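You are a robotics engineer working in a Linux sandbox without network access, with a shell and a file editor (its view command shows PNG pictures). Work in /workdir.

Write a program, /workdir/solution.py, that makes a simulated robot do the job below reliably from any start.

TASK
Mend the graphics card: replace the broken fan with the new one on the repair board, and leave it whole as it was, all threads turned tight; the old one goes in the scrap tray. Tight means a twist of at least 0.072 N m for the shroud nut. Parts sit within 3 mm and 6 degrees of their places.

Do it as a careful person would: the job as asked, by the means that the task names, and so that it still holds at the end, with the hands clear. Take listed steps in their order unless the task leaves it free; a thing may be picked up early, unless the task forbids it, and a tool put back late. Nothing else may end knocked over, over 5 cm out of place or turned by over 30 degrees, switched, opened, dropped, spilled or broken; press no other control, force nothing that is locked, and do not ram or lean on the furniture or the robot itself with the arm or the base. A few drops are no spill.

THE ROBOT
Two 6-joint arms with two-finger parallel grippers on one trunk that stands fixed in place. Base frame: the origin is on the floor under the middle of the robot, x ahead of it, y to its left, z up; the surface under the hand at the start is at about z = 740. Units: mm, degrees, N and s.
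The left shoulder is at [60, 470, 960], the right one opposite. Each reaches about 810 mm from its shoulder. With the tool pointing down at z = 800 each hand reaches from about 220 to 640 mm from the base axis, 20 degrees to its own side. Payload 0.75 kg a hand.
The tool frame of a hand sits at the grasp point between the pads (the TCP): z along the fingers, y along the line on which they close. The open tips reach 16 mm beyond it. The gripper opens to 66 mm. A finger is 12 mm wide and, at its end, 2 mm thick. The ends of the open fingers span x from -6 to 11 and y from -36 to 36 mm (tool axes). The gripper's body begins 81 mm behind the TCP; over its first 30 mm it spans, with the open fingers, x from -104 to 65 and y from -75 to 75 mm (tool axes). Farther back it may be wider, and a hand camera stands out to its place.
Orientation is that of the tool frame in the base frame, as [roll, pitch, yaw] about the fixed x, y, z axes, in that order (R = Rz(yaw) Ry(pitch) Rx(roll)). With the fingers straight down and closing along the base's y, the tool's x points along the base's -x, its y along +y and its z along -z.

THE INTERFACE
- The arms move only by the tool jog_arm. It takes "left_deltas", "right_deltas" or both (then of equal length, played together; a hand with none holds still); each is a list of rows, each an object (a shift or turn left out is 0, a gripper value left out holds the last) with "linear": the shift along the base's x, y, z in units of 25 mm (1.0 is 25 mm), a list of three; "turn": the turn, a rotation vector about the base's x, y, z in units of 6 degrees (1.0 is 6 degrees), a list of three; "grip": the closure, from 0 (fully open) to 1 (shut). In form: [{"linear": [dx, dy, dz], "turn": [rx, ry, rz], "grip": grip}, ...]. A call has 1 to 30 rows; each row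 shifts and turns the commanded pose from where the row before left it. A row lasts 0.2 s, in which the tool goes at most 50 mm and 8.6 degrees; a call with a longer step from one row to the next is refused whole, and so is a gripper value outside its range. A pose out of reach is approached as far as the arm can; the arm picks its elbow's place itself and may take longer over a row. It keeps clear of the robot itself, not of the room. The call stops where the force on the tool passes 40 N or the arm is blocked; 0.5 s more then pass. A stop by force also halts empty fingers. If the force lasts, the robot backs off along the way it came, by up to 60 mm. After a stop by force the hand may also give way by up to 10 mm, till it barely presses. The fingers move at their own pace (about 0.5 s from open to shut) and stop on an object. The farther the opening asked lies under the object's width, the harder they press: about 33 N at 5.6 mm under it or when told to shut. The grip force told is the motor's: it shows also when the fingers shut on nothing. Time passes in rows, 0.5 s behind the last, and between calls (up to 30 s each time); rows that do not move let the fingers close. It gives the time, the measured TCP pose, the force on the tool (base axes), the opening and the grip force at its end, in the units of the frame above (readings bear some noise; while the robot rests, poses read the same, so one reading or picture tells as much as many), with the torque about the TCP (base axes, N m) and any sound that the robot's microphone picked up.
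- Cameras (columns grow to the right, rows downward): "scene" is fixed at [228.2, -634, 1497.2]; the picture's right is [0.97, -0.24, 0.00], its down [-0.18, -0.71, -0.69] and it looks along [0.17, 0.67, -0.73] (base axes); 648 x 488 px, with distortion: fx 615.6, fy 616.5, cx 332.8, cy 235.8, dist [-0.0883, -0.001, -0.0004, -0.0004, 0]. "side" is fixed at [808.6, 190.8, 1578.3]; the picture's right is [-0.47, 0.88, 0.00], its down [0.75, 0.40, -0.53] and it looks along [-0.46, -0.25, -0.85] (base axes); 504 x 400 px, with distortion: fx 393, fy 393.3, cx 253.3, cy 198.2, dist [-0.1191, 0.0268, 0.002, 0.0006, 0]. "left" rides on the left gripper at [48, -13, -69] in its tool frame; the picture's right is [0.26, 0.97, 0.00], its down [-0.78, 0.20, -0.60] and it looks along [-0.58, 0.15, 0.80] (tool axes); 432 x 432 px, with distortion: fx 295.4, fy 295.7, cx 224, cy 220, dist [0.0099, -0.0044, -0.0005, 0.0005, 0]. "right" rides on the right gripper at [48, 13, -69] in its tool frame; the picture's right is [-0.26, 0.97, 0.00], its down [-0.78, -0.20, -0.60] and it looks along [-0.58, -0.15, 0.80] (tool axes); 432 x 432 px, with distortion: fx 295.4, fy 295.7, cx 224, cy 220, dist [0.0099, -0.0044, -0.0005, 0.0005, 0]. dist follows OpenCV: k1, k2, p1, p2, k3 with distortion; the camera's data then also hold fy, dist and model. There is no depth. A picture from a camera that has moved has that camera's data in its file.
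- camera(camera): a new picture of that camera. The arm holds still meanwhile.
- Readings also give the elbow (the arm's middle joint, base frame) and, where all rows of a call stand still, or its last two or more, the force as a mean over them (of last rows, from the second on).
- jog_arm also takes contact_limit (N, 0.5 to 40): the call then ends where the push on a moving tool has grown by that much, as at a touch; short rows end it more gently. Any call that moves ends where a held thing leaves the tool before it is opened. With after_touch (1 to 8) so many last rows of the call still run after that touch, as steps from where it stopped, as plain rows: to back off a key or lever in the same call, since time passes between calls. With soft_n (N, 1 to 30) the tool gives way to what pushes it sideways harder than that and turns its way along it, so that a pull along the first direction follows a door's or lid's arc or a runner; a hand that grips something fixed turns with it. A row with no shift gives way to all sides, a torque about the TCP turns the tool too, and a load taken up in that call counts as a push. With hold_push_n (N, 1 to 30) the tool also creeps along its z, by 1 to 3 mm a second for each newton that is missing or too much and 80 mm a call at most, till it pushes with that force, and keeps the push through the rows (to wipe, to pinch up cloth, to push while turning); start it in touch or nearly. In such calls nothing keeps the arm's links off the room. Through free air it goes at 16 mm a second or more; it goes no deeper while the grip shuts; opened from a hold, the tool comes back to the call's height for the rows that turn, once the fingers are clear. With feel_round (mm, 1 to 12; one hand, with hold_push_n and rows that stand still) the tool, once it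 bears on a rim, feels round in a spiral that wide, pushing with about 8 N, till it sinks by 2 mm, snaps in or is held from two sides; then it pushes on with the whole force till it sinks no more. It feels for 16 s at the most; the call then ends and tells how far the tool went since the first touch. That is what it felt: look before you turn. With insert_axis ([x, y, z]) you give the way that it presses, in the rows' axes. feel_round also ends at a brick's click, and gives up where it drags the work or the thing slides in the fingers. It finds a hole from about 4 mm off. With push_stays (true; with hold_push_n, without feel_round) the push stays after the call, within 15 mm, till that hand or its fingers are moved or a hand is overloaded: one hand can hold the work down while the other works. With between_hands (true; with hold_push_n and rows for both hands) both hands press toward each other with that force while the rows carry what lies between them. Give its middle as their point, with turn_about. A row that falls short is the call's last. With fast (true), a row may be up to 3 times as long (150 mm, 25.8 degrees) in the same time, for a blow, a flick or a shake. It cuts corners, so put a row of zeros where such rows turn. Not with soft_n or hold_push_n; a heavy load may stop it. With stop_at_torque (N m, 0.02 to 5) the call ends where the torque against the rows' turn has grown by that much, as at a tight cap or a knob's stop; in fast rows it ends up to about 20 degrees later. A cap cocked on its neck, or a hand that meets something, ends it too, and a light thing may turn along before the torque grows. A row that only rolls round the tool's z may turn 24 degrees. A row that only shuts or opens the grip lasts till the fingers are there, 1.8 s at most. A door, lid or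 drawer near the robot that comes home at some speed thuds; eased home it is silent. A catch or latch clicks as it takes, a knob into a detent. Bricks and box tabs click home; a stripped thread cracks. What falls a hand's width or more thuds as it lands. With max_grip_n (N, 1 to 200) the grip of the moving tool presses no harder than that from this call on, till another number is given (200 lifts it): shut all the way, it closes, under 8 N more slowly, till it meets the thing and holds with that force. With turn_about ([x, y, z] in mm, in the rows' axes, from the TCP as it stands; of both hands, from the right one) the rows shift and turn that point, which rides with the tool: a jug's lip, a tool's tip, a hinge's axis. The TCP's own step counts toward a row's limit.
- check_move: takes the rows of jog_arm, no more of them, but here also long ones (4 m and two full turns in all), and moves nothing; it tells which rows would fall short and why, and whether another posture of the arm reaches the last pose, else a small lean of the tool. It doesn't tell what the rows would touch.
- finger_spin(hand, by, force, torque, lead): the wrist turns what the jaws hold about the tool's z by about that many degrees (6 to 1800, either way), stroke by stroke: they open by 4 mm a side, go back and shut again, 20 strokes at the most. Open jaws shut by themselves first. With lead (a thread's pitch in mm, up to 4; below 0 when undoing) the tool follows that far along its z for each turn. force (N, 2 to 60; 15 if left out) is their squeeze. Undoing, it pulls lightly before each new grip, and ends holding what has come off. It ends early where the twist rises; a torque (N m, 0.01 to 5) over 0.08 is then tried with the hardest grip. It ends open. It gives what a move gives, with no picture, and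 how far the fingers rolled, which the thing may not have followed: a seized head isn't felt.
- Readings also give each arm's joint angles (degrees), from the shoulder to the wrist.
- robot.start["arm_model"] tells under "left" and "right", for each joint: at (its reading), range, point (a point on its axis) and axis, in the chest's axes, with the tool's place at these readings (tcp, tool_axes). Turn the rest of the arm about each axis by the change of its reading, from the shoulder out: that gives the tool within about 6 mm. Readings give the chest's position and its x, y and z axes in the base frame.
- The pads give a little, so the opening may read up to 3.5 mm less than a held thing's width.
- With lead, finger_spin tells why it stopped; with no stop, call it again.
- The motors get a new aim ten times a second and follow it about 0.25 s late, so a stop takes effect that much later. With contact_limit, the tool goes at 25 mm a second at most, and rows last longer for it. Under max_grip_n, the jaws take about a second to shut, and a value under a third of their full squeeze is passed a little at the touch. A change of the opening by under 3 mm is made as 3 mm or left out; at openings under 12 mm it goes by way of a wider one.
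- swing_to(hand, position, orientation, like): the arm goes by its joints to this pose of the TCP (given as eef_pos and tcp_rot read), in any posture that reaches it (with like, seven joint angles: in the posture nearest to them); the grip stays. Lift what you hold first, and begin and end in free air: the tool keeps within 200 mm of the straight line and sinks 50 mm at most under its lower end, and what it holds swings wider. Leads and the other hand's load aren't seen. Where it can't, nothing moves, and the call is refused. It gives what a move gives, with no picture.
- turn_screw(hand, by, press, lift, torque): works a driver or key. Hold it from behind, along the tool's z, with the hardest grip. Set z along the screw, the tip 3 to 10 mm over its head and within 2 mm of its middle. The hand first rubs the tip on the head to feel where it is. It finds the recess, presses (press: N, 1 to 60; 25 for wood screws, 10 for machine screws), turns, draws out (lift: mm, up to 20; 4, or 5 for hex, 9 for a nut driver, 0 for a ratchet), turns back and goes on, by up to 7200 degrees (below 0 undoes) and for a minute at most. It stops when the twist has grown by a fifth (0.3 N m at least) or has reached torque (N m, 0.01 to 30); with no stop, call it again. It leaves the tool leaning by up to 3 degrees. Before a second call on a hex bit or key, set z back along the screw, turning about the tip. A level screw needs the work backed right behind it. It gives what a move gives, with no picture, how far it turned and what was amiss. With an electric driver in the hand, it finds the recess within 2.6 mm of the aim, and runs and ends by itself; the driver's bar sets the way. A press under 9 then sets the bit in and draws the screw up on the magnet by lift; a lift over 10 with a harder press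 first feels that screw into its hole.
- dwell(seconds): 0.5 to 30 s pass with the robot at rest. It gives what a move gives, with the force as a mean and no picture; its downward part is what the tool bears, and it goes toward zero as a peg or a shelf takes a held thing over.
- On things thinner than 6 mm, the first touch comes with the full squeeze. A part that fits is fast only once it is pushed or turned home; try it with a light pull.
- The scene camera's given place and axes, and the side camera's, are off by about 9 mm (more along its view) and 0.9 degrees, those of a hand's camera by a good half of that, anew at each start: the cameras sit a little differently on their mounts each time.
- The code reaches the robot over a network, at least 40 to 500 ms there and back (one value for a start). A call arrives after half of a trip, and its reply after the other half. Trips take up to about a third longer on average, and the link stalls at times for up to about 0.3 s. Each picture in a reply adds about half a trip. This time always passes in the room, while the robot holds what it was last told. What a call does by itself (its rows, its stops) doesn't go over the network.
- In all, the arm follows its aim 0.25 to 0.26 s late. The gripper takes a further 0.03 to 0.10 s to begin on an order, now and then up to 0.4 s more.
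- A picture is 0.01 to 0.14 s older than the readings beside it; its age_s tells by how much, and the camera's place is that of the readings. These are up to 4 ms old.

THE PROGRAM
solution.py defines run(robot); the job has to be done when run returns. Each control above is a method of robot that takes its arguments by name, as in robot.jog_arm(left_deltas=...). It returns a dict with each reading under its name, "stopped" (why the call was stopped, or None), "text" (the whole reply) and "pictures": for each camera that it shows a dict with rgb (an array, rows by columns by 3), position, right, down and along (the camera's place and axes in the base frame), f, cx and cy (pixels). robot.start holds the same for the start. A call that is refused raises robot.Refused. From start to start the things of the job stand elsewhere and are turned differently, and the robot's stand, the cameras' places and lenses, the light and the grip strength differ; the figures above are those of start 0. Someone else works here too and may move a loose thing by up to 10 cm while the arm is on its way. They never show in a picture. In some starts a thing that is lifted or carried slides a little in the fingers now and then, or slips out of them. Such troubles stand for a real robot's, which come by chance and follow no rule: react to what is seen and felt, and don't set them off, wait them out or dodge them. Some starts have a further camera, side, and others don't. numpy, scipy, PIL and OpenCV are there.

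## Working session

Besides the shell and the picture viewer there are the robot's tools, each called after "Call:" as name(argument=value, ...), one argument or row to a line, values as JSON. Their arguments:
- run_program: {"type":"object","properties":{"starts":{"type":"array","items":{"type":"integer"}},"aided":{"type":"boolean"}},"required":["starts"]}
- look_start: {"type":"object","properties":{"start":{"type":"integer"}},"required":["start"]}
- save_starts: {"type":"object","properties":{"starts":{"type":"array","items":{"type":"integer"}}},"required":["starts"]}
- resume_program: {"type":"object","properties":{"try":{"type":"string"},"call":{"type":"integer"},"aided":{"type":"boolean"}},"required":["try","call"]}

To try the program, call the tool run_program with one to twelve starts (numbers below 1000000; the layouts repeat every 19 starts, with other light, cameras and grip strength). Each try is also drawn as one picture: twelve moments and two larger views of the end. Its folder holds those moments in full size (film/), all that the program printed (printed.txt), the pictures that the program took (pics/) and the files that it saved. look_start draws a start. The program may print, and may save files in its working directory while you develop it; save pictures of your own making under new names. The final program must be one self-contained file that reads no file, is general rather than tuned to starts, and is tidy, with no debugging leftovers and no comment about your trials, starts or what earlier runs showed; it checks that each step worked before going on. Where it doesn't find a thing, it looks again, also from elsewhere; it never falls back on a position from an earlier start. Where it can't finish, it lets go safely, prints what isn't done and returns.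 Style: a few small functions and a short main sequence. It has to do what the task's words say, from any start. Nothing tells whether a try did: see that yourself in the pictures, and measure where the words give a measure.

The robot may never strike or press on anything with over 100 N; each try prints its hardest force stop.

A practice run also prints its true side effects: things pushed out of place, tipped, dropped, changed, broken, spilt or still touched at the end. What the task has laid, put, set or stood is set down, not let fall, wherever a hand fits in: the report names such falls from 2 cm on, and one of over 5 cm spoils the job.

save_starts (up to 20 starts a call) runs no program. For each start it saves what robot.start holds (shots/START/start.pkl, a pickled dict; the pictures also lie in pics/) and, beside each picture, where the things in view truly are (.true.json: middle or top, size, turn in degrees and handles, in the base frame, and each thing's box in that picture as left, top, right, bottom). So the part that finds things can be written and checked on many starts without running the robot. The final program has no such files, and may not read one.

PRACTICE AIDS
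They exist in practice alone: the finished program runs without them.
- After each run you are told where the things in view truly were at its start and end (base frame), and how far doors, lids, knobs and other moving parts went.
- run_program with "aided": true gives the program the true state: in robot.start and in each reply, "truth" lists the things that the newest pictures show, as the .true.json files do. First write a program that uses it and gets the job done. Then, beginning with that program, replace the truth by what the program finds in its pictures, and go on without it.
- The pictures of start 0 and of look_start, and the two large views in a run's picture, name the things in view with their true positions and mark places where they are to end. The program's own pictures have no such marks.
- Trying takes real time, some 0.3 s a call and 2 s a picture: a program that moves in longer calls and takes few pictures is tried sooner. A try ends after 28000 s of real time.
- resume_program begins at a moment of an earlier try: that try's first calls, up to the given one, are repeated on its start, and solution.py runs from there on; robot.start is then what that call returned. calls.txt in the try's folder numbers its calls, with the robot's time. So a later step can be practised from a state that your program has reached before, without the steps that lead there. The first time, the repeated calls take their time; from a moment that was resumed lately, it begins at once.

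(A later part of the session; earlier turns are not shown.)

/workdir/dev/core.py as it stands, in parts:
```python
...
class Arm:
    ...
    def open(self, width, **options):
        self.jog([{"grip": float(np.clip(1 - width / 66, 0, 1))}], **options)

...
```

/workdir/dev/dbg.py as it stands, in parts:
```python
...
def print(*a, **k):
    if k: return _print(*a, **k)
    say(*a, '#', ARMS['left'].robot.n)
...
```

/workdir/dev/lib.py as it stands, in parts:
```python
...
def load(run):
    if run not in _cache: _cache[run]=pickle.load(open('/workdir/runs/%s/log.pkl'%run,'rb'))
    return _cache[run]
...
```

```bash
cd /workdir; grep -n -A200 "STEP 9" runs/021_start0/log.txt | cut -c1-260 | head -90
```

```text
148:STEP 9 tighten left nut # 374 t 520.5 cpu 21
149-  locate left # 378 True 104 0.95 1 jump [ 0.07 -0.03 -0.12  0.02  0.01 -0.05]
150-  locate left # 380 True 91 0.95 1 jump [-0.07  0.31 -0.1   0.03  0.02  0.01]
151-rolled left # 387 tool [-0.45 68.46 66.63] roll 164.3 w 14.6 F [4.4, -5.3, 3.8] 0.02 [(443, 42, 803, -149, 0), (443, -156, 758, -90, 0)]
152-rolled left # 394 tool [ 0.15 67.96 66.33] roll 164.5 w 14.5 F [4.8, -5.8, 0.8] 0.0 [(443, 41, 802, -118, 0), (443, -156, 758, -90, 0)]
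153-rolled left # 403 tool [ 1.04 67.85 66.84] roll 164.5 w 14.5 F [-2.8, 3.2, 2.3] 0.04 [(443, 41, 802, -86, 0), (443, -156, 758, -90, 0)]
154-rolled left # 412 tool [-1.56 68.95 61.86] roll 164.6 w 14.6 F [-4.4, 5.4, 1.7] 0.01 [(443, 42, 801, -51, 0), (443, -156, 758, -90, 0)]
155-rolled left # 419 tool [-1.06 68.46 62.95] roll 164.3 w 14.6 F [1.6, -0.6, 0.9] 0.0 [(443, 41, 801, -19, 1), (443, -156, 758, -90, 0)]
156-rolled left # 427 tool [-0.16 68.57 64.42] roll 164.7 w 14.5 F [-5.6, 6.4, 0.1] -0.01 [(443, 42, 800, 11, 0), (443, -156, 758, -90, 0)]
157-  # 434 jog_arm {'stop_at_torque': 0.08} ['stopped in row 14 (left hand): the torque grew by the amount asked; the commanded pose is now the measured one']
158-rolled left # 434 tool [10.05 74.7  65.3 ] roll 102.0 w 2.4 F [4.6, -1.8, 0.7] 0.04 [(441, 41, 800, 171, 2), (443, -156, 758, -90, 0)]
159-  # 446 jog_arm {'stop_at_torque': 0.12} ['stopped in row 4 (left hand): the torque grew by the amount asked; the commanded pose is now the measured one']
160-rolled left # 446 tool [ 1.12 65.96 71.04] roll 6.0 w 14.3 F [-5.2, 7.1, -1.8] -0.06 [(444, 40, 805, 171, 2), (443, -156, 758, -90, 0)]
161-  locate left # 452 True 103 0.95 1 jump [ 0.67 -0.09  0.05 -0.09 -0.04  0.14]
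162-  refit left nut # 452 0.66 by [ 0.15  0.02 -3.81 -0.08  0.18  0.  ] at [ 0.26 69.23 42.97] [(443, 41, 799, 171, 0), (443, -156, 758, -90, 0)]
163-STEP 10 install right nut # 452 t 651.2 cpu 21
164-  locate right # 457 True 149 0.97 1 jump [ 0.91 -0.6   0.15 -0.08 -0.07  0.23]
165-  refit right nut # 457 0.70 by [ 0.47 -0.77 -0.47 -0.    0.02  0.  ] at [   0.39 -130.42    0.87] [(443, 41, 799, 171, 0), (443, -156, 758, -90, 0)]
166-  locate right # 459 True 136 1.00 1 jump [ 0.01 -0.13 -0.35 -0.01 -0.02  0.08]
167-  refit right nut # 459 0.69 by [ 0.02 -0.23 -0.43  0.03  0.04  0.  ] at [   0.4  -130.65    0.44] [(443, 41, 799, 171, 0), (443, -156, 758, -90, 0)]
168-  locate right # 461 True 62 0.98 1 jump [ 0.21 -0.16 -0.16  0.02 -0.01 -0.01]
169-  refit right nut # 461 0.70 by [-0.03 -0.19  0.07  0.19  0.02 -0.  ] at [   0.38 -130.84    0.52] [(443, 41, 799, 171, 0), (443, -156, 758, -90, 0)]
170-  held  right nut # 463 0.59 by [-0.6   0.14 -0.21  0.29 -0.36 -0.  ] [(443, 41, 799, 171, 0), (442, -156, 758, -90, 0)]
171-  held  right nut # 466 0.51 by [-0.21  0.21  0.1   0.57  0.01  0.  ] [(443, 41, 799, 171, 0), (441, -157, 800, -90, 0)]
172-  locate right # 466 True 90 0.96 1 jump [-0.07  0.22  0.12  0.02 -0.02  0.04]
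173-  held  right nut # 470 0.62 by [ 0.08 -0.45 -0.12 -1.09  0.24 -0.  ] [(443, 41, 799, 171, 0), (442, -95, 814, -90, 1)]
174-  locate right # 470 True 60 0.98 1 jump [-0.03  0.52  0.01  0.04 -0.02 -0.  ]
175-  held  right nut # 472 0.59 by [ 0.05 -0.11 -0.   -0.35 -0.03  0.  ] [(443, 41, 799, 171, 0), (442, -95, 811, -90, 0)]
176-  locate right # 472 True 59 0.97 1 jump [-0.17  0.03 -0.06 -0.01  0.   -0.02]
177-pressed right # 477 load [  1.07 -65.73  47.71   0.63  -0.56   0.25] roll -48.0 w 14.6 F [0.7, 2.0, 8.8] 0.0 [(443, 41, 799, 171, 0), (443, -93, 806, -92, 12)]
178-  held  right nut # 478 0.33 by [ 0.05 -1.57 -0.63  0.09 -0.02 -0.  ] [(443, 41, 799, 171, 0), (443, -93, 806, -92, 13)]
179-  locate right # 478 True 57 0.92 1 jump [-0.26  0.19  0.18  0.03 -0.01 -0.02]
180-  held  right nut # 481 0.33 by [ 0.03 -1.64 -0.65  0.11 -0.   -0.  ] [(443, 41, 799, 171, 0), (443, -95, 812, -92, 13)]
181-  locate right # 481 True 60 0.97 1 jump [ 0.29  0.1  -0.07  0.   -0.02  0.01]
182-pressed right # 484 load [  2.27 -67.33  48.11   0.36  -0.5    0.05] roll -47.9 w 14.6 F [2.0, 2.6, 10.2] 0.0 [(443, 41, 799, 171, 0), (444, -95, 806, -92, 15)]
183-  held  right nut # 485 0.41 by [-0.1  -1.62 -0.75  0.12 -0.03 -0.  ] [(443, 41, 799, 171, 0), (444, -95, 806, -92, 15)]
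184-  locate right # 485 True 57 0.93 1 jump [-0.42  0.11  0.13  0.    0.01  0.01]
185-  held  right nut # 487 0.33 by [ 0.04 -0.13  0.01 -0.11 -0.01  0.  ] [(443, 41, 799, 171, 0), (444, -95, 812, -92, 16)]
186-  locate right # 487 True 61 0.97 1 jump [ 0.33 -0.31 -0.15 -0.   -0.02 -0.06]
187-pressed right # 492 load [  0.67 -69.86  45.12   0.06   0.05  -0.1 ] roll -47.9 w 14.6 F [-0.9, -1.9, 5.4] 0.0 [(443, 41, 799, 171, 0), (443, -97, 804, -110, 6)]
188-  held  right nut # 493 0.71 by [ 0.05  0.6  -0.46  4.72  0.29  0.02] [(443, 41, 799, 171, 0), (443, -97, 804, -110, 6)]
189-  locate right # 493 True 55 0.92 1 jump [-0.5  -0.01 -0.13 -0.01  0.03 -0.02]
190-  held  right nut # 495 0.61 by [ 0.07  0.07 -0.08 -0.04  0.16 -0.  ] [(443, 41, 799, 171, 0), (444, -96, 813, -110, 1)]
191-  locate right # 495 True 62 1.00 1 jump [ 0.16  0.16  0.05  0.02 -0.03 -0.01]
192-pressed right # 498 load [  0.09 -69.72  44.06  -0.14   0.31  -0.13] roll -45.3 w 14.6 F [-3.7, -3.7, 5.3] -0.02 [(443, 41, 799, 171, 0), (443, -97, 803, -110, 0)]
193-  held  right nut # 499 0.68 by [ 0.05 -0.12 -0.2  -0.93  0.13 -0.  ] [(443, 41, 799, 171, 0), (443, -97, 803, -110, 0)]
194-  locate right # 499 True 58 0.97 1 jump [ 0.07  0.36 -0.27 -0.04  0.02  0.07]
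195-  locate right # 503 True 101 0.93 1 jump [-0.   -0.2   0.12  0.02 -0.02 -0.  ]
196-  refit right nut # 503 0.74 by [-0.1  -0.12  0.52  0.1  -0.83 -0.  ] at [  0.11 -69.6   44.12] [(443, 41, 799, 171, 0), (443, -97, 803, -110, 0)]
197-STEP 11 tighten right nut # 505 t 709.6 cpu 23
198-  locate right # 508 True 109 0.93 1 jump [-0.33  0.05  0.12  0.03  0.02  0.  ]
199-  locate right # 511 True 106 0.95 1 jump [ 0.19  0.02  0.09  0.   -0.02  0.03]
200-rolled right # 519 tool [  0.51 -68.06  67.2 ] roll 164.6 w 14.6 F [-7.3, -5.9, 0.7] -0.05 [(443, 41, 799, 171, 0), (443, -97, 803, -78, 0)]
201-rolled right # 527 tool [ -0.11 -68.16  68.49] roll 164.4 w 14.6 F [-5.9, -5.9, 0.0] 0.01 [(442, 41, 799, 171, 0), (442, -97, 803, -47, 0)]
202-rolled right # 535 tool [ -0.41 -69.16  65.98] roll 164.6 w 14.6 F [-5.4, -5.4, -0.8] 0.03 [(442, 41, 799, 171, 0), (442, -97, 802, -16, 0)]
203-rolled right # 542 tool [ -0.71 -69.75  64.57] roll 164.6 w 14.6 F [-4.5, -4.5, -3.3] 0.01 [(442, 41, 799, 171, 0), (442, -97, 801, 14, 0)]
204-rolled right # 549 tool [ -0.09 -69.16  63.09] roll 164.5 w 14.6 F [-0.8, 0.1, -1.1] -0.03 [(443, 41, 799, 171, 0), (443, -97, 800, 44, 0)]
205-rolled right # 556 tool [ -0.1  -68.47  63.69] roll 164.7 w 14.6 F [-3.0, -3.0, -2.7] 0.0 [(442, 41, 799, 171, 0), (442, -97, 800, 74, 0)]
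206-  # 563 jog_arm {'stop_at_torque': 0.08} ['stopped in row 10 (right hand): the torque grew by the amount asked; the commanded pose is now the measured one']
207-rolled right # 563 tool [ -0.96 -69.56  62.63] roll 22.8 w 14.5 F [-6.5, -4.1, -1.3] -0.11 [(443, 41, 799, 171, 0), (443, -97, 799, -117, 0)]
208-  # 576 jog_arm {'stop_at_torque': 0.12} ['stopped in row 3 (right hand): the torque grew by the amount asked; the commanded pose is now the measured one']
209-rolled right # 576 tool [ -1.39 -70.14  62.07] roll 4.0 w 14.3 F [-4.9, -4.1, -1.1] -0.06 [(443, 41, 799, 171, 0), (443, -97, 800, -121, 0)]
210-  locate right # 580 True 108 0.94 1 jump [ 0.21  0.08 -0.12  0.01 -0.02 -0.09]
211-  refit right nut # 580 0.72 by [-0.02 -0.15 -3.44  0.15  0.02 -0.  ] at [  0.12 -69.81  40.69] [(443, 41, 799, 171, 0), (443, -97, 799, -121, 0)]
212-STEP 12 withdraw # 580 t 830.2 cpu 24
213-real 869 cpu 23.4
```

```bash
cd /workdir && grep -A200 "STEP 9" runs/021_start4/log.txt | cut -c1-260 | grep -v "locate\|held " | head -110; ls runs/021_start0 | head -30
```

```text
STEP 9 tighten left nut # 433 t 613.4 cpu 24
rolled left # 445 tool [ 0.44 68.85 65.27] roll 164.7 w 14.5 F [5.0, -4.1, 0.0] 0.04 [(393, 141, 803, -162, 0), (318, 0, 758, -169, 0)]
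rolled left # 452 tool [ 0.13 69.04 64.69] roll 164.5 w 14.5 F [3.2, -1.8, 1.7] 0.07 [(393, 141, 802, -132, 0), (318, 0, 758, -169, 0)]
rolled left # 460 tool [ 0.54 68.76 65.38] roll 164.4 w 14.5 F [2.5, -1.8, 1.0] -0.01 [(393, 141, 802, -102, 0), (318, 0, 758, -169, 0)]
rolled left # 467 tool [-0.07 68.95 63.99] roll 164.8 w 14.5 F [-1.7, 1.1, -1.4] -0.02 [(393, 141, 801, -71, 0), (318, 0, 758, -169, 0)]
rolled left # 474 tool [ 0.6  68.69 65.24] roll 164.6 w 14.5 F [-0.9, 0.9, -1.0] -0.03 [(392, 141, 800, -41, 0), (318, 0, 758, -169, 0)]
rolled left # 481 tool [-0.53 69.04 61.92] roll 164.5 w 14.5 F [3.3, -3.1, -1.0] -0.04 [(392, 141, 800, -11, 0), (318, 0, 758, -169, 0)]
  # 488 jog_arm {'stop_at_torque': 0.08} ['stopped in row 10 (left hand): the torque grew by the amount asked; the commanded pose is now the measured one']
rolled left # 488 tool [ 1.11 69.27 65.85] roll 28.7 w 14.5 F [0.7, 0.6, 0.3] 0.01 [(393, 141, 800, 160, 0), (318, 0, 758, -169, 0)]
  # 498 jog_arm {'stop_at_torque': 0.12} ['stopped in row 14 (left hand): the torque grew by the amount asked; the commanded pose is now the measured one']
rolled left # 498 tool [ 1.31 70.12 64.38] roll 38.3 w 14.0 F [0.6, -2.1, 0.5] -0.14 [(393, 141, 799, 150, 0), (318, 0, 758, -169, 0)]
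  refit left nut # 502 0.61 by [ 0.47  0.24 -3.98 -0.2   0.36  0.  ] at [ 1.21 70.08 42.98] [(393, 141, 799, 150, 0), (318, 0, 758, -169, 0)]
STEP 10 install right nut # 502 t 741.0 cpu 24
  refit right nut # 505 0.70 by [ 0.79 -0.72  0.42  0.02 -0.03 -0.  ] at [-73.6  -71.42   0.97] [(393, 141, 799, 150, 0), (318, 0, 758, -169, 0)]
  refit right nut # 508 0.70 by [ 0.63 -0.65  0.64  0.06 -0.1  -0.  ] at [-72.96 -72.08   1.6 ] [(393, 141, 799, 150, 0), (318, 0, 758, -169, 0)]
  refit right nut # 510 0.65 by [-0.36 -0.32 -0.19 -0.09 -0.05 -0.  ] at [-73.32 -72.4    1.41] [(393, 141, 799, 150, 0), (318, 0, 758, -169, 0)]
pressed left # 528 load [  0.88 -72.7   48.17  -0.73  -0.46  -0.18] roll 36.6 w 14.5 F [2.7, -3.8, 10.0] -0.03 [(393, 141, 799, 150, 0), (392, -1, 806, -166, 11)]
pressed left # 540 load [  0.95 -70.33  45.45  -0.54  -0.41  -0.01] roll 36.9 w 14.5 F [-3.5, 4.0, 5.2] 0.04 [(393, 141, 799, 150, 0), (393, 3, 803, -165, 0)]
  refit right nut # 545 0.67 by [-0.07  0.12 -0.43 -1.   -0.15  0.  ] at [  1.24 -69.81  45.16] [(393, 141, 799, 150, 0), (393, 3, 803, -165, 0)]
STEP 11 tighten right nut # 547 t 795.4 cpu 26
  go left [  0. -69.  67.] (0.9, 4) calls 9 miss [-0.15 -0.1  -2.54 -0.4  -0.39  0.01] # 564
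rolled left # 567 tool [  1.26 -67.57  72.58] roll 165.2 w 14.5 F [-5.3, 8.4, -0.7] 0.03 [(393, 142, 800, 150, 2), (393, 4, 807, -137, 2)]
rolled left # 575 tool [  0.29 -66.63  65.22] roll 165.1 w 13.0 F [-9.1, 12.6, -0.1] 0.01 [(392, 143, 800, 150, 2), (392, 5, 809, -110, 2)]
rolled left # 584 tool [  1.99 -68.61  73.72] roll 165.0 w 14.5 F [-4.6, 6.0, -0.2] 0.01 [(393, 142, 800, 150, 2), (393, 4, 806, -81, 2)]
rolled left # 594 tool [  1.2  -68.17  68.08] roll 164.7 w 14.5 F [-7.2, 9.3, -0.9] 0.05 [(393, 141, 800, 150, 1), (393, 3, 804, -51, 1)]
rolled left # 602 tool [ -2.23 -66.03  64.37] roll 165.3 w 14.5 F [-8.0, 9.4, 0.1] 0.04 [(392, 142, 800, 150, 2), (392, 4, 803, -21, 2)]
rolled left # 610 tool [  0.42 -68.48  63.22] roll 164.9 w 14.5 F [-8.7, 11.9, -1.0] 0.05 [(392, 142, 800, 150, 1), (392, 4, 801, 9, 1)]
  # 613 jog_arm {} ['stopped in row 7 (left hand): the arm was blocked (hand on something outside); the commanded pose is now the measured one']
  go left [  0.  -69.   63.1] (0.9, 4) calls 12 miss [-0.24 -0.16  0.16 -0.24  0.29  0.03] # 625
rolled left # 628 tool [  1.24 -69.13  63.94] roll 165.6 w 14.5 F [-0.2, -0.1, 1.8] -0.01 [(393, 141, 799, 150, 0), (393, 3, 799, -79, 0)]
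  # 641 jog_arm {'stop_at_torque': 0.08} ['stopped in row 5 (left hand): the torque grew by the amount asked; the commanded pose is now the measured one']
rolled left # 641 tool [  2.02 -68.17  65.85] roll -73.4 w 14.5 F [0.0, -0.1, -1.0] 0.0 [(393, 142, 799, 150, 0), (392, 4, 800, -170, 0)]
  # 652 jog_arm {'stop_at_torque': 0.12} ['stopped in row 6 (left hand): the torque grew by the amount asked; the commanded pose is now the measured one']
rolled left # 652 tool [ -0.07 -66.66  62.44] roll 14.5 w 14.2 F [0.0, 0.1, -1.4] -0.1 [(393, 142, 800, 150, 1), (392, 4, 801, -171, 1)]
  refit right nut # 656 0.71 by [ 0.46  0.26 -3.76 -0.27  0.41  0.  ] at [  1.72 -69.65  41.41] [(393, 141, 799, 150, 0), (393, 3, 799, -171, 0)]
STEP 12 withdraw # 656 t 977.4 cpu 27
real 1036 cpu 26.6
calls.txt
film
film.png
gos.pkl
log.pkl
log.txt
n0013.jpg
n0015.jpg
n0016.jpg
n0018.jpg
n0022.jpg
n0024.jpg
n0025.jpg
n0027.jpg
n0029.jpg
n0032.jpg
n0034.jpg
n0038.jpg
n0040.jpg
n0046.jpg
n0051.jpg
n0115.jpg
n0117.jpg
n0121.jpg
n0127.jpg
n0134.jpg
n0138.jpg
n0200.jpg
n0202.jpg
n0206.jpg
```

```bash
cd /workdir && cat > dev/calls.py <<'EOF'
import pickle,sys,numpy as np
np.set_printoptions(precision=2, suppress=True, linewidth=220)
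run,a,b=sys.argv[1],int(sys.argv[2]),int(sys.argv[3])
LOG,STATE=pickle.load(open('/workdir/runs/%s/log.pkl'%run,'rb'))
for n in range(a,b+1):
    name,k,r=LOG[n]
    if name=='camera': print(n,'camera'); continue
    side='left' if 'left_deltas' in k or k.get('hand')=='left' else 'right'
    rows=k.get(side+'_deltas',[])
    lin=sum((np.array(x.get('linear',[0,0,0]))*25 for x in rows),np.zeros(3)); tu=sum((np.array(x.get('turn',[0,0,0]))*6 for x in rows),np.zeros(3))
    g=[round(x['grip'],2) for x in rows if 'grip' in x]
    tr=[(*t['centre'],t['yaw'],t['tilt']) for t in r.get('truth',[]) if t['name']=='graphics card']
    print(n,side[0],len(rows),lin,tu.round(1),g,'|',r[side+'_eef_pos'],np.array(r[side+'_joint angles'])[[0,1,3,4,5,6]],'F',r[side+'_ft_force'],r[side+'_wrist_torque'][2],'w',r[side+'_width'],r['stopped'] and 'STOP',tr)
EOF
python3 dev/calls.py 021_start4 552 628
```

```text
552 camera
553 l 1 [0. 0. 0.] [0. 0. 0.] [0.58] | [391.6, 3.8, 836.0] [ 53.1  52.9  48.2   4.2  78.2 -37.1] F [1.5, -1.0, 2.7] -0.02 w 27.5 None [(389.0, 73.0, 777.0, -90.0, 0)]
554 l 5 [ 2.94 -1.6  11.74] [-0.9 -0.5 -0.1] [] | [391.8, 3.5, 836.0] [ 53.1  53.1  48.    4.2  78.4 -37.1] F [6.0, -9.2, -0.6] -0.01 w 27.5 None [(389.0, 73.0, 777.0, -90.0, 0)]
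555 l 9 [0. 0. 0.] [  8.9  11.8 201.6] [] | [391.9, 1.6, 843.3] [ 53.3  55.2  42.4   4.1  83.5 164.7] F [-4.3, 4.7, 0.7] 0.0 w 27.5 None [(389.0, 73.0, 777.0, -90.0, 0)]
556 l 8 [  0.01  -1.34 -11.94] [-0.7 -0.6 -0.1] [] | [390.1, 2.8, 815.3] [ 53.2  57.2  43.9   4.4  80.9 164.8] F [12.3, -16.0, -3.3] 0.02 w 27.5 None [(389.0, 73.0, 777.0, -90.0, 0)]
557 l 2 [ 0.35 -0.32  3.94] [-0.4 -0.7 -0.1] [] | [391.3, 3.1, 818.5] [ 53.2  56.4  45.    4.1  80.  164.7] F [12.0, -15.0, -3.4] 0.05 w 27.5 None [(389.0, 73.0, 777.0, -90.0, 0)]
558 l 2 [-0.7  -0.7   2.44] [-0.5  0.   0.1] [] | [391.1, 2.9, 820.7] [ 53.2  55.8  45.6   4.2  79.6 164.7] F [11.7, -15.9, -3.5] -0.03 w 27.5 None [(389.0, 73.0, 777.0, -90.0, 0)]
559 l 3 [ 0.43 -0.37  2.86] [-0.2 -0.5 -0. ] [] | [391.4, 1.7, 824.8] [ 53.2  55.1  46.2   4.4  78.9 164.6] F [10.1, -11.6, -2.7] 0.01 w 27.5 None [(389.0, 73.0, 777.0, -90.0, 0)]
560 l 4 [ 0.52 -0.03  1.75] [-0.2 -0.3  0. ] [] | [392.5, 1.2, 827.1] [ 53.2  54.9  46.1   4.2  78.9 164.7] F [11.6, -15.2, -3.0] 0.04 w 27.5 None [(389.0, 73.0, 777.0, -90.0, 0)]
561 l 4 [ 0.17 -0.29  1.77] [-0.4 -0.1  0.1] [] | [392.7, 0.7, 828.5] [ 53.2  54.8  46.1   4.2  78.9 164.5] F [11.9, -16.5, -2.2] -0.01 w 27.5 None [(389.0, 73.0, 777.0, -90.0, 0)]
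562 l 5 [ 0.04 -0.26  1.44] [-0.2 -0.3 -0. ] [] | [392.9, 0.7, 829.4] [ 53.2  54.3  46.8   4.2  78.2 164.8] F [11.4, -14.4, -2.2] -0.02 w 27.5 None [(389.0, 73.0, 777.0, -90.0, 0)]
563 l 5 [-0.32  0.07 -0.73] [-0.2 -0.2 -0.2] [] | [393.1, 0.8, 829.2] [ 53.2  53.7  48.    4.2  77.1 164.7] F [11.4, -15.9, -2.9] 0.0 w 27.5 None [(389.0, 73.0, 777.0, -90.0, 0)]
564 l 5 [ -4.29   5.42 -29.91] [2.1 1.7 0.2] [] | [390.8, 3.7, 819.3] [ 53.2  54.3  48.9   4.2  76.5 164.7] F [1.3, -0.9, 2.8] -0.04 w 27.5 None [(389.0, 73.0, 777.0, -90.0, 0)]
565 l 1 [0. 0. 0.] [0. 0. 0.] [1.0] | [391.6, 3.7, 818.3] [ 53.2  54.3  49.    4.1  76.2 164.7] F [6.3, -8.2, 8.0] 0.01 w 14.5 None [(389.0, 73.0, 777.0, -90.0, 0)]
566 l 4 [ 3.57 -1.4  10.21] [-0.6 -0.5  0.1] [] | [391.4, 4.0, 818.7] [ 53.2  54.5  48.5   4.   76.8 164.8] F [-5.3, 6.8, -1.7] -0.03 w 14.5 None [(389.0, 73.0, 778.0, -90.0, 0)]
567 l 15 [0. 0. 0.] [  -6.1  -26.7 -328.6] [] | [392.0, 5.0, 822.5] [  52.9   53.5   49.8    4.8   75.9 -165.2] F [-5.3, 8.4, -0.7] 0.03 w 14.5 None [(389.0, 73.0, 780.0, -90.0, 2)]
568 l 1 [0. 0. 0.] [0. 0. 0.] [0.58] | [393.2, 3.2, 825.5] [  52.9   53.5   49.2    4.8   76.2 -165.5] F [-8.7, 10.7, 1.2] 0.04 w 28.5 None [(389.0, 73.0, 780.0, -90.0, 2)]
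569 l 5 [ 2.72 -2.16 13.32] [-1.6 -0.2 -0. ] [] | [392.1, 2.9, 825.9] [  52.8   53.5   49.1    5.3   76.4 -165.8] F [0.5, -2.6, -2.1] 0.0 w 28.5 None [(389.0, 73.0, 780.0, -90.0, 2)]
570 l 15 [0. 0. 0.] [  4.8  35.7 328.7] [] | [394.3, -0.3, 839.0] [ 53.1  52.7  48.1   4.6  77.  165. ] F [-7.1, 7.8, 0.2] -0.03 w 28.5 None [(389.0, 73.0, 780.0, -90.0, 2)]
571 l 7 [ -6.07   4.04 -24.56] [ 2.   0.4 -0.4] [] | [390.7, 3.0, 818.3] [ 53.3  53.9  49.9   4.   75.3 165.4] F [-0.4, 1.4, 2.1] 0.02 w 28.5 None [(389.0, 73.0, 780.0, -90.0, 2)]
572 l 2 [1.85 0.63 2.31] [-0.5  0.1  0.2] [] | [391.0, 4.5, 815.0] [ 53.2  54.1  50.1   4.2  75.2 165.1] F [3.5, -4.0, 0.8] -0.03 w 28.5 None [(389.0, 73.0, 780.0, -90.0, 2)]
573 l 1 [0. 0. 0.] [0. 0. 0.] [1.0] | [391.5, 5.0, 811.9] [ 53.1  54.1  50.6   4.3  74.5 164.9] F [5.1, -6.2, -0.3] -0.01 w 13.2 None [(389.0, 74.0, 779.0, -90.0, 1)]
574 l 1 [ 1.   -0.62  0.69] [-0.3 -0.2 -0.2] [] | [391.5, 5.2, 811.9] [ 53.   54.1  50.7   4.3  74.5 164.9] F [-6.3, 7.7, -1.6] 0.01 w 13.2 None [(389.0, 74.0, 779.0, -90.0, 1)]
575 l 15 [0. 0. 0.] [  -6.5  -28.8 -328.6] [] | [391.1, 6.0, 815.2] [  52.8   53.3   51.5    5.1   74.2 -165. ] F [-9.1, 12.6, -0.1] 0.01 w 13.0 None [(389.0, 74.0, 781.0, -90.0, 2)]
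576 l 1 [0. 0. 0.] [0. 0. 0.] [0.58] | [391.2, 5.9, 815.3] [  52.8   53.4   51.5    5.1   74.2 -165.2] F [-7.1, 9.9, 0.7] -0.01 w 28.0 None [(389.0, 73.0, 777.0, -90.0, 0)]
577 l 4 [ 0.86 -0.78  9.43] [-1.3 -0.   0.3] [] | [391.7, 5.0, 816.0] [  52.6   53.4   51.3    5.6   74.  -165.6] F [2.5, -3.6, -3.1] 0.03 w 28.0 None [(389.0, 73.0, 777.0, -90.0, 0)]
578 l 15 [0. 0. 0.] [  6.3  36.2 328.6] [] | [391.3, 4.2, 826.9] [ 52.9  52.   51.9   5.1  74.1 165. ] F [-8.4, 10.4, 1.4] 0.0 w 28.0 None [(389.0, 73.0, 777.0, -90.0, 0)]
579 l 4 [-1.5  -2.05 -8.98] [ 1.5 -0.3 -0.8] [] | [391.4, 3.3, 818.0] [ 53.1  53.9  49.9   4.4  75.2 165.3] F [-7.7, 10.8, 1.5] 0.04 w 28.0 None [(389.0, 73.0, 777.0, -90.0, 0)]
580 l 2 [-2.71  3.47 -7.03] [0.7 0.3 0.1] [] | [390.9, 5.7, 812.8] [ 53.2  54.   50.7   3.9  74.7 165.5] F [-3.9, 6.3, 1.7] 0.07 w 28.0 None [(389.0, 73.0, 777.0, -90.0, 0)]
581 l 2 [ 2.06 -6.02 13.29] [-1.4 -0.4  0.1] [] | [390.7, 3.3, 816.6] [ 53.2  54.   50.    4.4  75.1 165.5] F [-4.1, 5.4, -1.5] 0.0 w 28.0 None [(389.0, 73.0, 777.0, -90.0, 0)]
582 l 1 [0. 0. 0.] [0. 0. 0.] [1.0] | [392.3, 2.4, 821.0] [ 53.1  54.   49.2   4.4  75.9 165.6] F [-9.1, 12.8, -0.3] -0.02 w 14.5 None [(389.0, 73.0, 778.0, -90.0, 1)]
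583 l 2 [1.9  2.15 1.95] [0.3 0.2 0.2] [] | [392.2, 2.5, 821.3] [ 53.1  54.   49.1   4.4  76.  165.6] F [-2.7, 2.9, -0.7] 0.04 w 14.5 None [(389.0, 73.0, 778.0, -90.0, 1)]
584 l 15 [0. 0. 0.] [  -6.1  -30.1 -329.2] [] | [392.8, 4.0, 823.7] [  52.8   53.2   50.2    5.    75.3 -165. ] F [-4.6, 6.0, -0.2] 0.01 w 14.5 None [(389.0, 73.0, 780.0, -90.0, 2)]
585 l 1 [0. 0. 0.] [0. 0. 0.] [0.58] | [392.4, 3.8, 823.7] [  52.8   53.2   50.2    5.    75.3 -165.3] F [-5.4, 5.9, 0.1] 0.02 w 27.5 None [(389.0, 73.0, 777.0, -90.0, 0)]
586 l 3 [ 1.16 -0.2   8.81] [-1.2 -0.2  0.2] [] | [391.3, 2.4, 824.5] [  52.8   53.2   50.1    5.5   75.3 -165.5] F [3.4, -6.2, -1.5] 0.0 w 27.5 None [(389.0, 73.0, 777.0, -90.0, 0)]
587 l 15 [0. 0. 0.] [  4.7  36.9 328.4] [] | [393.3, 0.2, 834.8] [ 53.   52.4  49.5   4.9  75.7 165. ] F [-0.8, 1.1, 1.1] -0.03 w 27.5 None [(389.0, 73.0, 777.0, -90.0, 0)]
588 l 7 [ -5.3    3.12 -23.71] [ 2.2  0.4 -0.5] [] | [389.1, 4.4, 813.9] [ 53.3  54.2  50.2   4.3  75.3 165.6] F [-3.4, 4.8, 2.1] 0.02 w 27.5 None [(389.0, 73.0, 777.0, -90.0, 0)]
589 l 2 [ 8.13 -5.03 27.4 ] [-2.5 -2.  -0.1] [] | [392.4, 1.3, 818.9] [ 53.3  53.9  49.7   4.   74.9 165.6] F [4.5, -6.6, -4.6] 0.02 w 27.5 None [(389.0, 73.0, 777.0, -90.0, 0)]
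590 l 3 [ -4.75   4.73 -23.82] [1.8 1.8 0.1] [] | [391.4, 2.2, 815.8] [ 53.3  53.9  50.3   4.1  74.4 165.5] F [1.8, -2.2, 1.0] 0.03 w 27.5 None [(389.0, 73.0, 777.0, -90.0, 0)]
591 l 2 [-0.28  0.88 -1.09] [0.4 0.3 0.1] [] | [390.7, 3.4, 815.7] [ 53.3  53.9  50.3   4.1  74.8 165.5] F [1.3, -1.6, 1.7] 0.0 w 27.5 None [(389.0, 73.0, 777.0, -90.0, 0)]
592 l 1 [0. 0. 0.] [0. 0. 0.] [1.0] | [391.6, 3.7, 815.4] [ 53.2  53.9  50.4   4.1  74.7 165.4] F [-4.0, 4.7, 2.1] 0.01 w 14.5 None [(389.0, 73.0, 777.0, -90.0, 0)]
593 l 3 [ 1.1  -1.81  6.76] [-0.6 -0.7 -0.1] [] | [391.5, 4.0, 815.8] [ 53.2  53.9  50.2   4.1  75.  165.4] F [-7.5, 9.6, -2.1] 0.03 w 14.5 None [(389.0, 73.0, 778.0, -90.0, 0)]
594 l 15 [0. 0. 0.] [  -3.7  -29.6 -329.1] [] | [392.0, 4.5, 818.0] [  52.9   53.3   51.     4.7   74.4 -164.7] F [-7.2, 9.3, -0.9] 0.05 w 14.5 None [(389.0, 73.0, 779.0, -90.0, 1)]
595 l 1 [0. 0. 0.] [0. 0. 0.] [0.58] | [392.0, 3.9, 819.0] [  53.    53.3   50.8    4.6   74.5 -165.3] F [-2.7, 4.0, 0.7] 0.02 w 27.5 None [(389.0, 73.0, 777.0, -90.0, 0)]
596 l 4 [ 1.58 -1.53  9.71] [-1.2 -0.2  0.2] [] | [392.3, 1.9, 819.5] [  52.9   53.4   50.7    5.1   74.1 -165.5] F [8.6, -9.4, -1.8] 0.03 w 27.5 None [(389.0, 73.0, 777.0, -90.0, 0)]
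597 l 15 [0. 0. 0.] [  2.5  36.7 328.6] [] | [392.6, 0.6, 830.7] [ 53.1  52.3  50.5   4.8  74.7 164.7] F [-6.7, 7.6, 1.6] -0.04 w 27.5 None [(389.0, 73.0, 777.0, -90.0, 0)]
598 l 6 [ -2.84  -0.   -14.84] [ 1.6  0.3 -0.9] [] | [392.4, 2.1, 817.4] [ 53.3  54.1  49.7   4.   75.  165. ] F [-6.0, 8.6, 1.0] 0.03 w 27.5 None [(389.0, 73.0, 777.0, -90.0, 0)]
599 l 2 [-1.66  3.78 -2.66] [0.2 0.6 0.1] [] | [390.3, 3.7, 814.5] [ 53.3  54.1  50.1   4.2  75.1 165. ] F [0.8, -3.0, 1.1] -0.05 w 27.5 None [(389.0, 73.0, 777.0, -90.0, 0)]
600 l 1 [0. 0. 0.] [0. 0. 0.] [1.0] | [390.9, 5.9, 812.3] [ 53.1  54.1  50.7   4.3  74.7 164.9] F [7.0, -8.6, 5.8] -0.01 w 14.5 None [(389.0, 73.0, 777.0, -90.0, 0)]
601 l 1 [0.81 1.41 1.99] [-0.  -0.   0.1] [] | [390.9, 5.9, 812.3] [ 53.1  53.9  51.    4.3  74.5 164.7] F [9.2, -12.7, 2.8] 0.01 w 14.5 None [(389.0, 73.0, 777.0, -90.0, 0)]
602 l 15 [0. 0. 0.] [  -8.   -26.6 -328.5] [] | [388.6, 6.6, 814.4] [  52.9   52.9   52.6    5.2   73.5 -165.2] F [-8.0, 9.4, 0.1] 0.04 w 14.5 None [(388.0, 74.0, 779.0, -90.0, 2)]
603 l 1 [0. 0. 0.] [0. 0. 0.] [0.58] | [389.3, 7.1, 814.5] [  52.9   52.9   52.6    4.9   73.5 -165.3] F [-5.9, 7.4, 1.2] 0.02 w 27.5 None [(389.0, 73.0, 777.0, -90.0, 0)]
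604 l 3 [-0.55 -0.33  8.2 ] [-1.3 -0.3  0. ] [] | [387.6, 7.2, 810.9] [  52.8   52.9   53.3    5.5   72.9 -165.7] F [7.2, -10.2, -1.9] 0.02 w 27.5 None [(389.0, 73.0, 777.0, -90.0, 0)]
605 l 15 [0. 0. 0.] [  6.3  34.4 328.9] [] | [388.5, 5.8, 822.4] [ 53.1  51.6  53.6   4.8  72.9 165. ] F [-7.8, 11.3, 1.2] -0.01 w 27.5 None [(389.0, 73.0, 777.0, -90.0, 0)]
606 l 4 [ -0.34  -3.07 -11.12] [ 1.5  0.  -0.9] [] | [389.2, 4.6, 812.4] [ 53.2  53.8  51.3   4.5  74.2 165.2] F [-9.1, 11.3, 0.9] 0.01 w 27.5 None [(389.0, 73.0, 777.0, -90.0, 0)]
607 l 2 [ 0.87 -0.67  0.69] [ 0.  -0.2 -0. ] [] | [390.8, 4.1, 812.3] [ 53.2  54.2  50.4   4.2  74.6 165.3] F [-8.5, 11.1, 1.5] 0.03 w 27.5 None [(389.0, 73.0, 777.0, -90.0, 0)]
608 l 1 [0. 0. 0.] [0. 0. 0.] [1.0] | [391.8, 3.5, 812.1] [ 53.3  54.7  49.5   3.9  75.2 165.5] F [5.2, -5.5, 7.3] -0.03 w 14.5 None [(389.0, 73.0, 777.0, -90.0, 0)]
609 l 2 [1.54 0.92 2.89] [-0.  -0.1  0. ] [] | [391.8, 3.6, 812.1] [ 53.3  54.7  49.5   3.8  75.2 165.5] F [0.3, 0.9, 4.5] 0.01 w 14.5 None [(389.0, 73.0, 777.0, -90.0, 0)]
610 l 15 [0. 0. 0.] [  -5.4  -25.7 -329.3] [] | [391.2, 4.2, 813.1] [  53.    53.9   50.9    4.6   74.2 -164.9] F [-8.7, 11.9, -1.0] 0.05 w 14.5 None [(388.0, 73.0, 778.0, -90.0, 1)]
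611 l 1 [0. 0. 0.] [0. 0. 0.] [0.58] | [391.2, 4.2, 813.1] [  53.1   53.9   50.9    4.5   74.3 -165.2] F [-2.4, 2.6, 0.7] 0.03 w 27.5 None [(389.0, 73.0, 777.0, -90.0, 0)]
612 l 3 [ 0.55 -0.96  7.1 ] [-1.3 -0.2  0.3] [] | [390.5, 2.5, 814.0] [  53.1   53.9   50.7    5.    74.1 -165.7] F [7.7, -9.8, -1.5] -0.05 w 27.5 None [(389.0, 73.0, 777.0, -90.0, 0)]
613 l 15 [0. 0. 0.] [  4.3  33.2 329. ] [] | [396.9, 7.2, 808.9] [ 52.7  52.4  54.6   3.7  69.7 -79. ] F [5.1, -6.4, 0.5] 0.02 w 27.8 STOP [(389.0, 73.0, 777.0, -90.0, 0)]
614 l 3 [-8.88 -4.95  3.22] [ 0.1  0.5 -0.9] [] | [390.1, 3.5, 817.2] [ 53.4  51.4  54.9   3.9  70.3 -79.4] F [-7.6, 11.4, 1.5] -0.05 w 27.8 None [(389.0, 73.0, 777.0, -90.0, 0)]
615 l 3 [ 2.66  2.2  -1.66] [0.2 0.3 0.6] [] | [391.3, 4.2, 814.4] [ 53.3  52.   54.4   4.   70.7 -79.2] F [-7.9, 10.5, 0.7] -0.03 w 27.8 None [(389.0, 73.0, 777.0, -90.0, 0)]
616 l 2 [-2.37 -1.17 -1.75] [ 0.3  0.1 -0.1] [] | [390.6, 5.0, 813.4] [ 53.3  51.9  54.7   3.9  70.5 -79. ] F [-8.0, 11.0, 0.3] 0.04 w 27.8 None [(389.0, 73.0, 777.0, -90.0, 0)]
617 l 2 [ 1.66  1.65 -1.7 ] [0.2 0.3 0.4] [] | [390.5, 4.9, 811.6] [ 53.3  52.4  54.1   3.8  71.1 -78.6] F [-8.4, 10.9, 0.6] -0.07 w 27.8 None [(389.0, 73.0, 777.0, -90.0, 0)]
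618 l 2 [-0.33  0.26 -1.7 ] [0.2 0.3 0.1] [] | [389.8, 5.6, 810.1] [ 53.3  52.6  54.1   3.9  71.2 -78.7] F [-8.1, 11.1, 0.8] 0.0 w 27.8 None [(389.0, 73.0, 777.0, -90.0, 0)]
619 l 2 [-0.27  0.32 -1.7 ] [0.2 0.3 0. ] [] | [390.2, 6.2, 808.8] [ 53.2  53.1  53.2   4.   72.1 -78.7] F [-8.3, 11.7, 0.6] -0.03 w 27.8 None [(389.0, 73.0, 777.0, -90.0, 0)]
620 l 3 [-3.02 -1.59 -1.72] [ 0.3  0.2 -0.4] [] | [390.5, 5.4, 808.0] [ 53.2  53.5  52.6   4.   72.5 -78.6] F [-8.2, 11.0, 1.6] -0.06 w 27.8 None [(389.0, 73.0, 777.0, -90.0, 0)]
621 l 3 [-0.17  0.03 -0.54] [ 0.2  0.1 -0.1] [] | [390.6, 5.1, 807.8] [ 53.2  53.5  52.6   4.   72.3 -78.6] F [-7.6, 10.6, 2.5] 0.05 w 27.8 None [(389.0, 73.0, 777.0, -90.0, 0)]
622 l 3 [ 0.1   0.21 -0.53] [ 0.1  0.2 -0.1] [] | [390.3, 5.1, 807.8] [ 53.2  53.8  52.1   4.1  72.9 -78.8] F [-7.6, 10.1, 1.8] -0.06 w 27.5 None [(389.0, 73.0, 777.0, -90.0, 0)]
623 l 3 [0.38 0.16 0.29] [ 0.2 -0.   0.1] [] | [390.2, 5.1, 807.8] [ 53.2  53.8  52.    4.1  73.  -78.8] F [-7.7, 10.1, 2.2] -0.01 w 27.5 None [(389.0, 73.0, 777.0, -90.0, 0)]
624 l 3 [ 0.22 -0.05  0.56] [0.1 0.  0. ] [] | [390.0, 5.1, 807.7] [ 53.4  54.3  51.1   3.7  74.  -78.4] F [-8.1, 10.7, 2.1] 0.04 w 27.8 None [(389.0, 73.0, 777.0, -90.0, 0)]
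625 l 3 [ 5.73 -4.29 26.54] [-2.2 -1.4 -0.1] [] | [390.9, 3.9, 812.6] [ 53.4  54.3  50.2   3.7  74.8 -78.4] F [1.4, -2.2, -5.7] -0.01 w 27.8 None [(389.0, 73.0, 777.0, -90.0, 0)]
626 l 1 [0. 0. 0.] [0. 0. 0.] [1.0] | [392.0, 3.3, 814.1] [ 53.3  54.1  50.2   3.8  74.7 -78.5] F [5.4, -8.5, 0.6] 0.03 w 14.5 None [(389.0, 73.0, 778.0, -90.0, 0)]
627 l 7 [ -3.7    4.93 -19.95] [1.9 1.  0. ] [] | [391.8, 3.3, 813.8] [ 53.3  54.1  50.4   3.8  74.5 -78.5] F [5.4, -7.3, 4.6] -0.03 w 14.5 None [(389.0, 73.0, 777.0, -90.0, 0)]
628 l 4 [0. 0. 0.] [ -4.1  -4.2 -86.4] [] | [392.0, 3.4, 813.9] [  52.8   55.2   48.1    5.1   76.7 -165.7] F [-0.2, -0.1, 1.8] -0.01 w 14.5 None [(389.0, 73.0, 777.0, -90.0, 0)]
```

```bash
cd /workdir && ls runs; grep -l finger_spin runs/*/calls.txt; ls dev; grep -h finger_spin runs/*/calls.txt | cut -c1-200 | head -30
```

```text
002_start5
003_start5
004_start11
005_start9
006_start9
007_start9
008_start9
009_start9
010_start9
011_start9
012_start9
013_start9
014_start9
015_start9
016_start9
017_start9
018_start9
019_start11
020_start4
021_start0
021_start11
021_start2
021_start4
runs/005_start9/calls.txt
an1.py
arm0.py
base.py
calls.py
core.py
core_v1.py
core_v2.py
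crop.py
dbg.py
exp1.py
exp2.py
exp3.py
exp3lib.py
exp4.py
exp5.py
exp6.py
fing.pkl
fit004.pkl
job.py
joints.py
lib.py
mk.sh
mont.py
mount004.pkl
ov.py
plot.py
show.py
t1.py
t10.py
t11.py
t2.py
t3.py
t4.py
t5.py
t6.py
t7.py
t8.py
t9.py
vis0.py
32 141.2 s finger_spin
34 236.8 s finger_spin
36 239.6 s finger_spin
38 242.3 s finger_spin
109 339.8 s finger_spin
```

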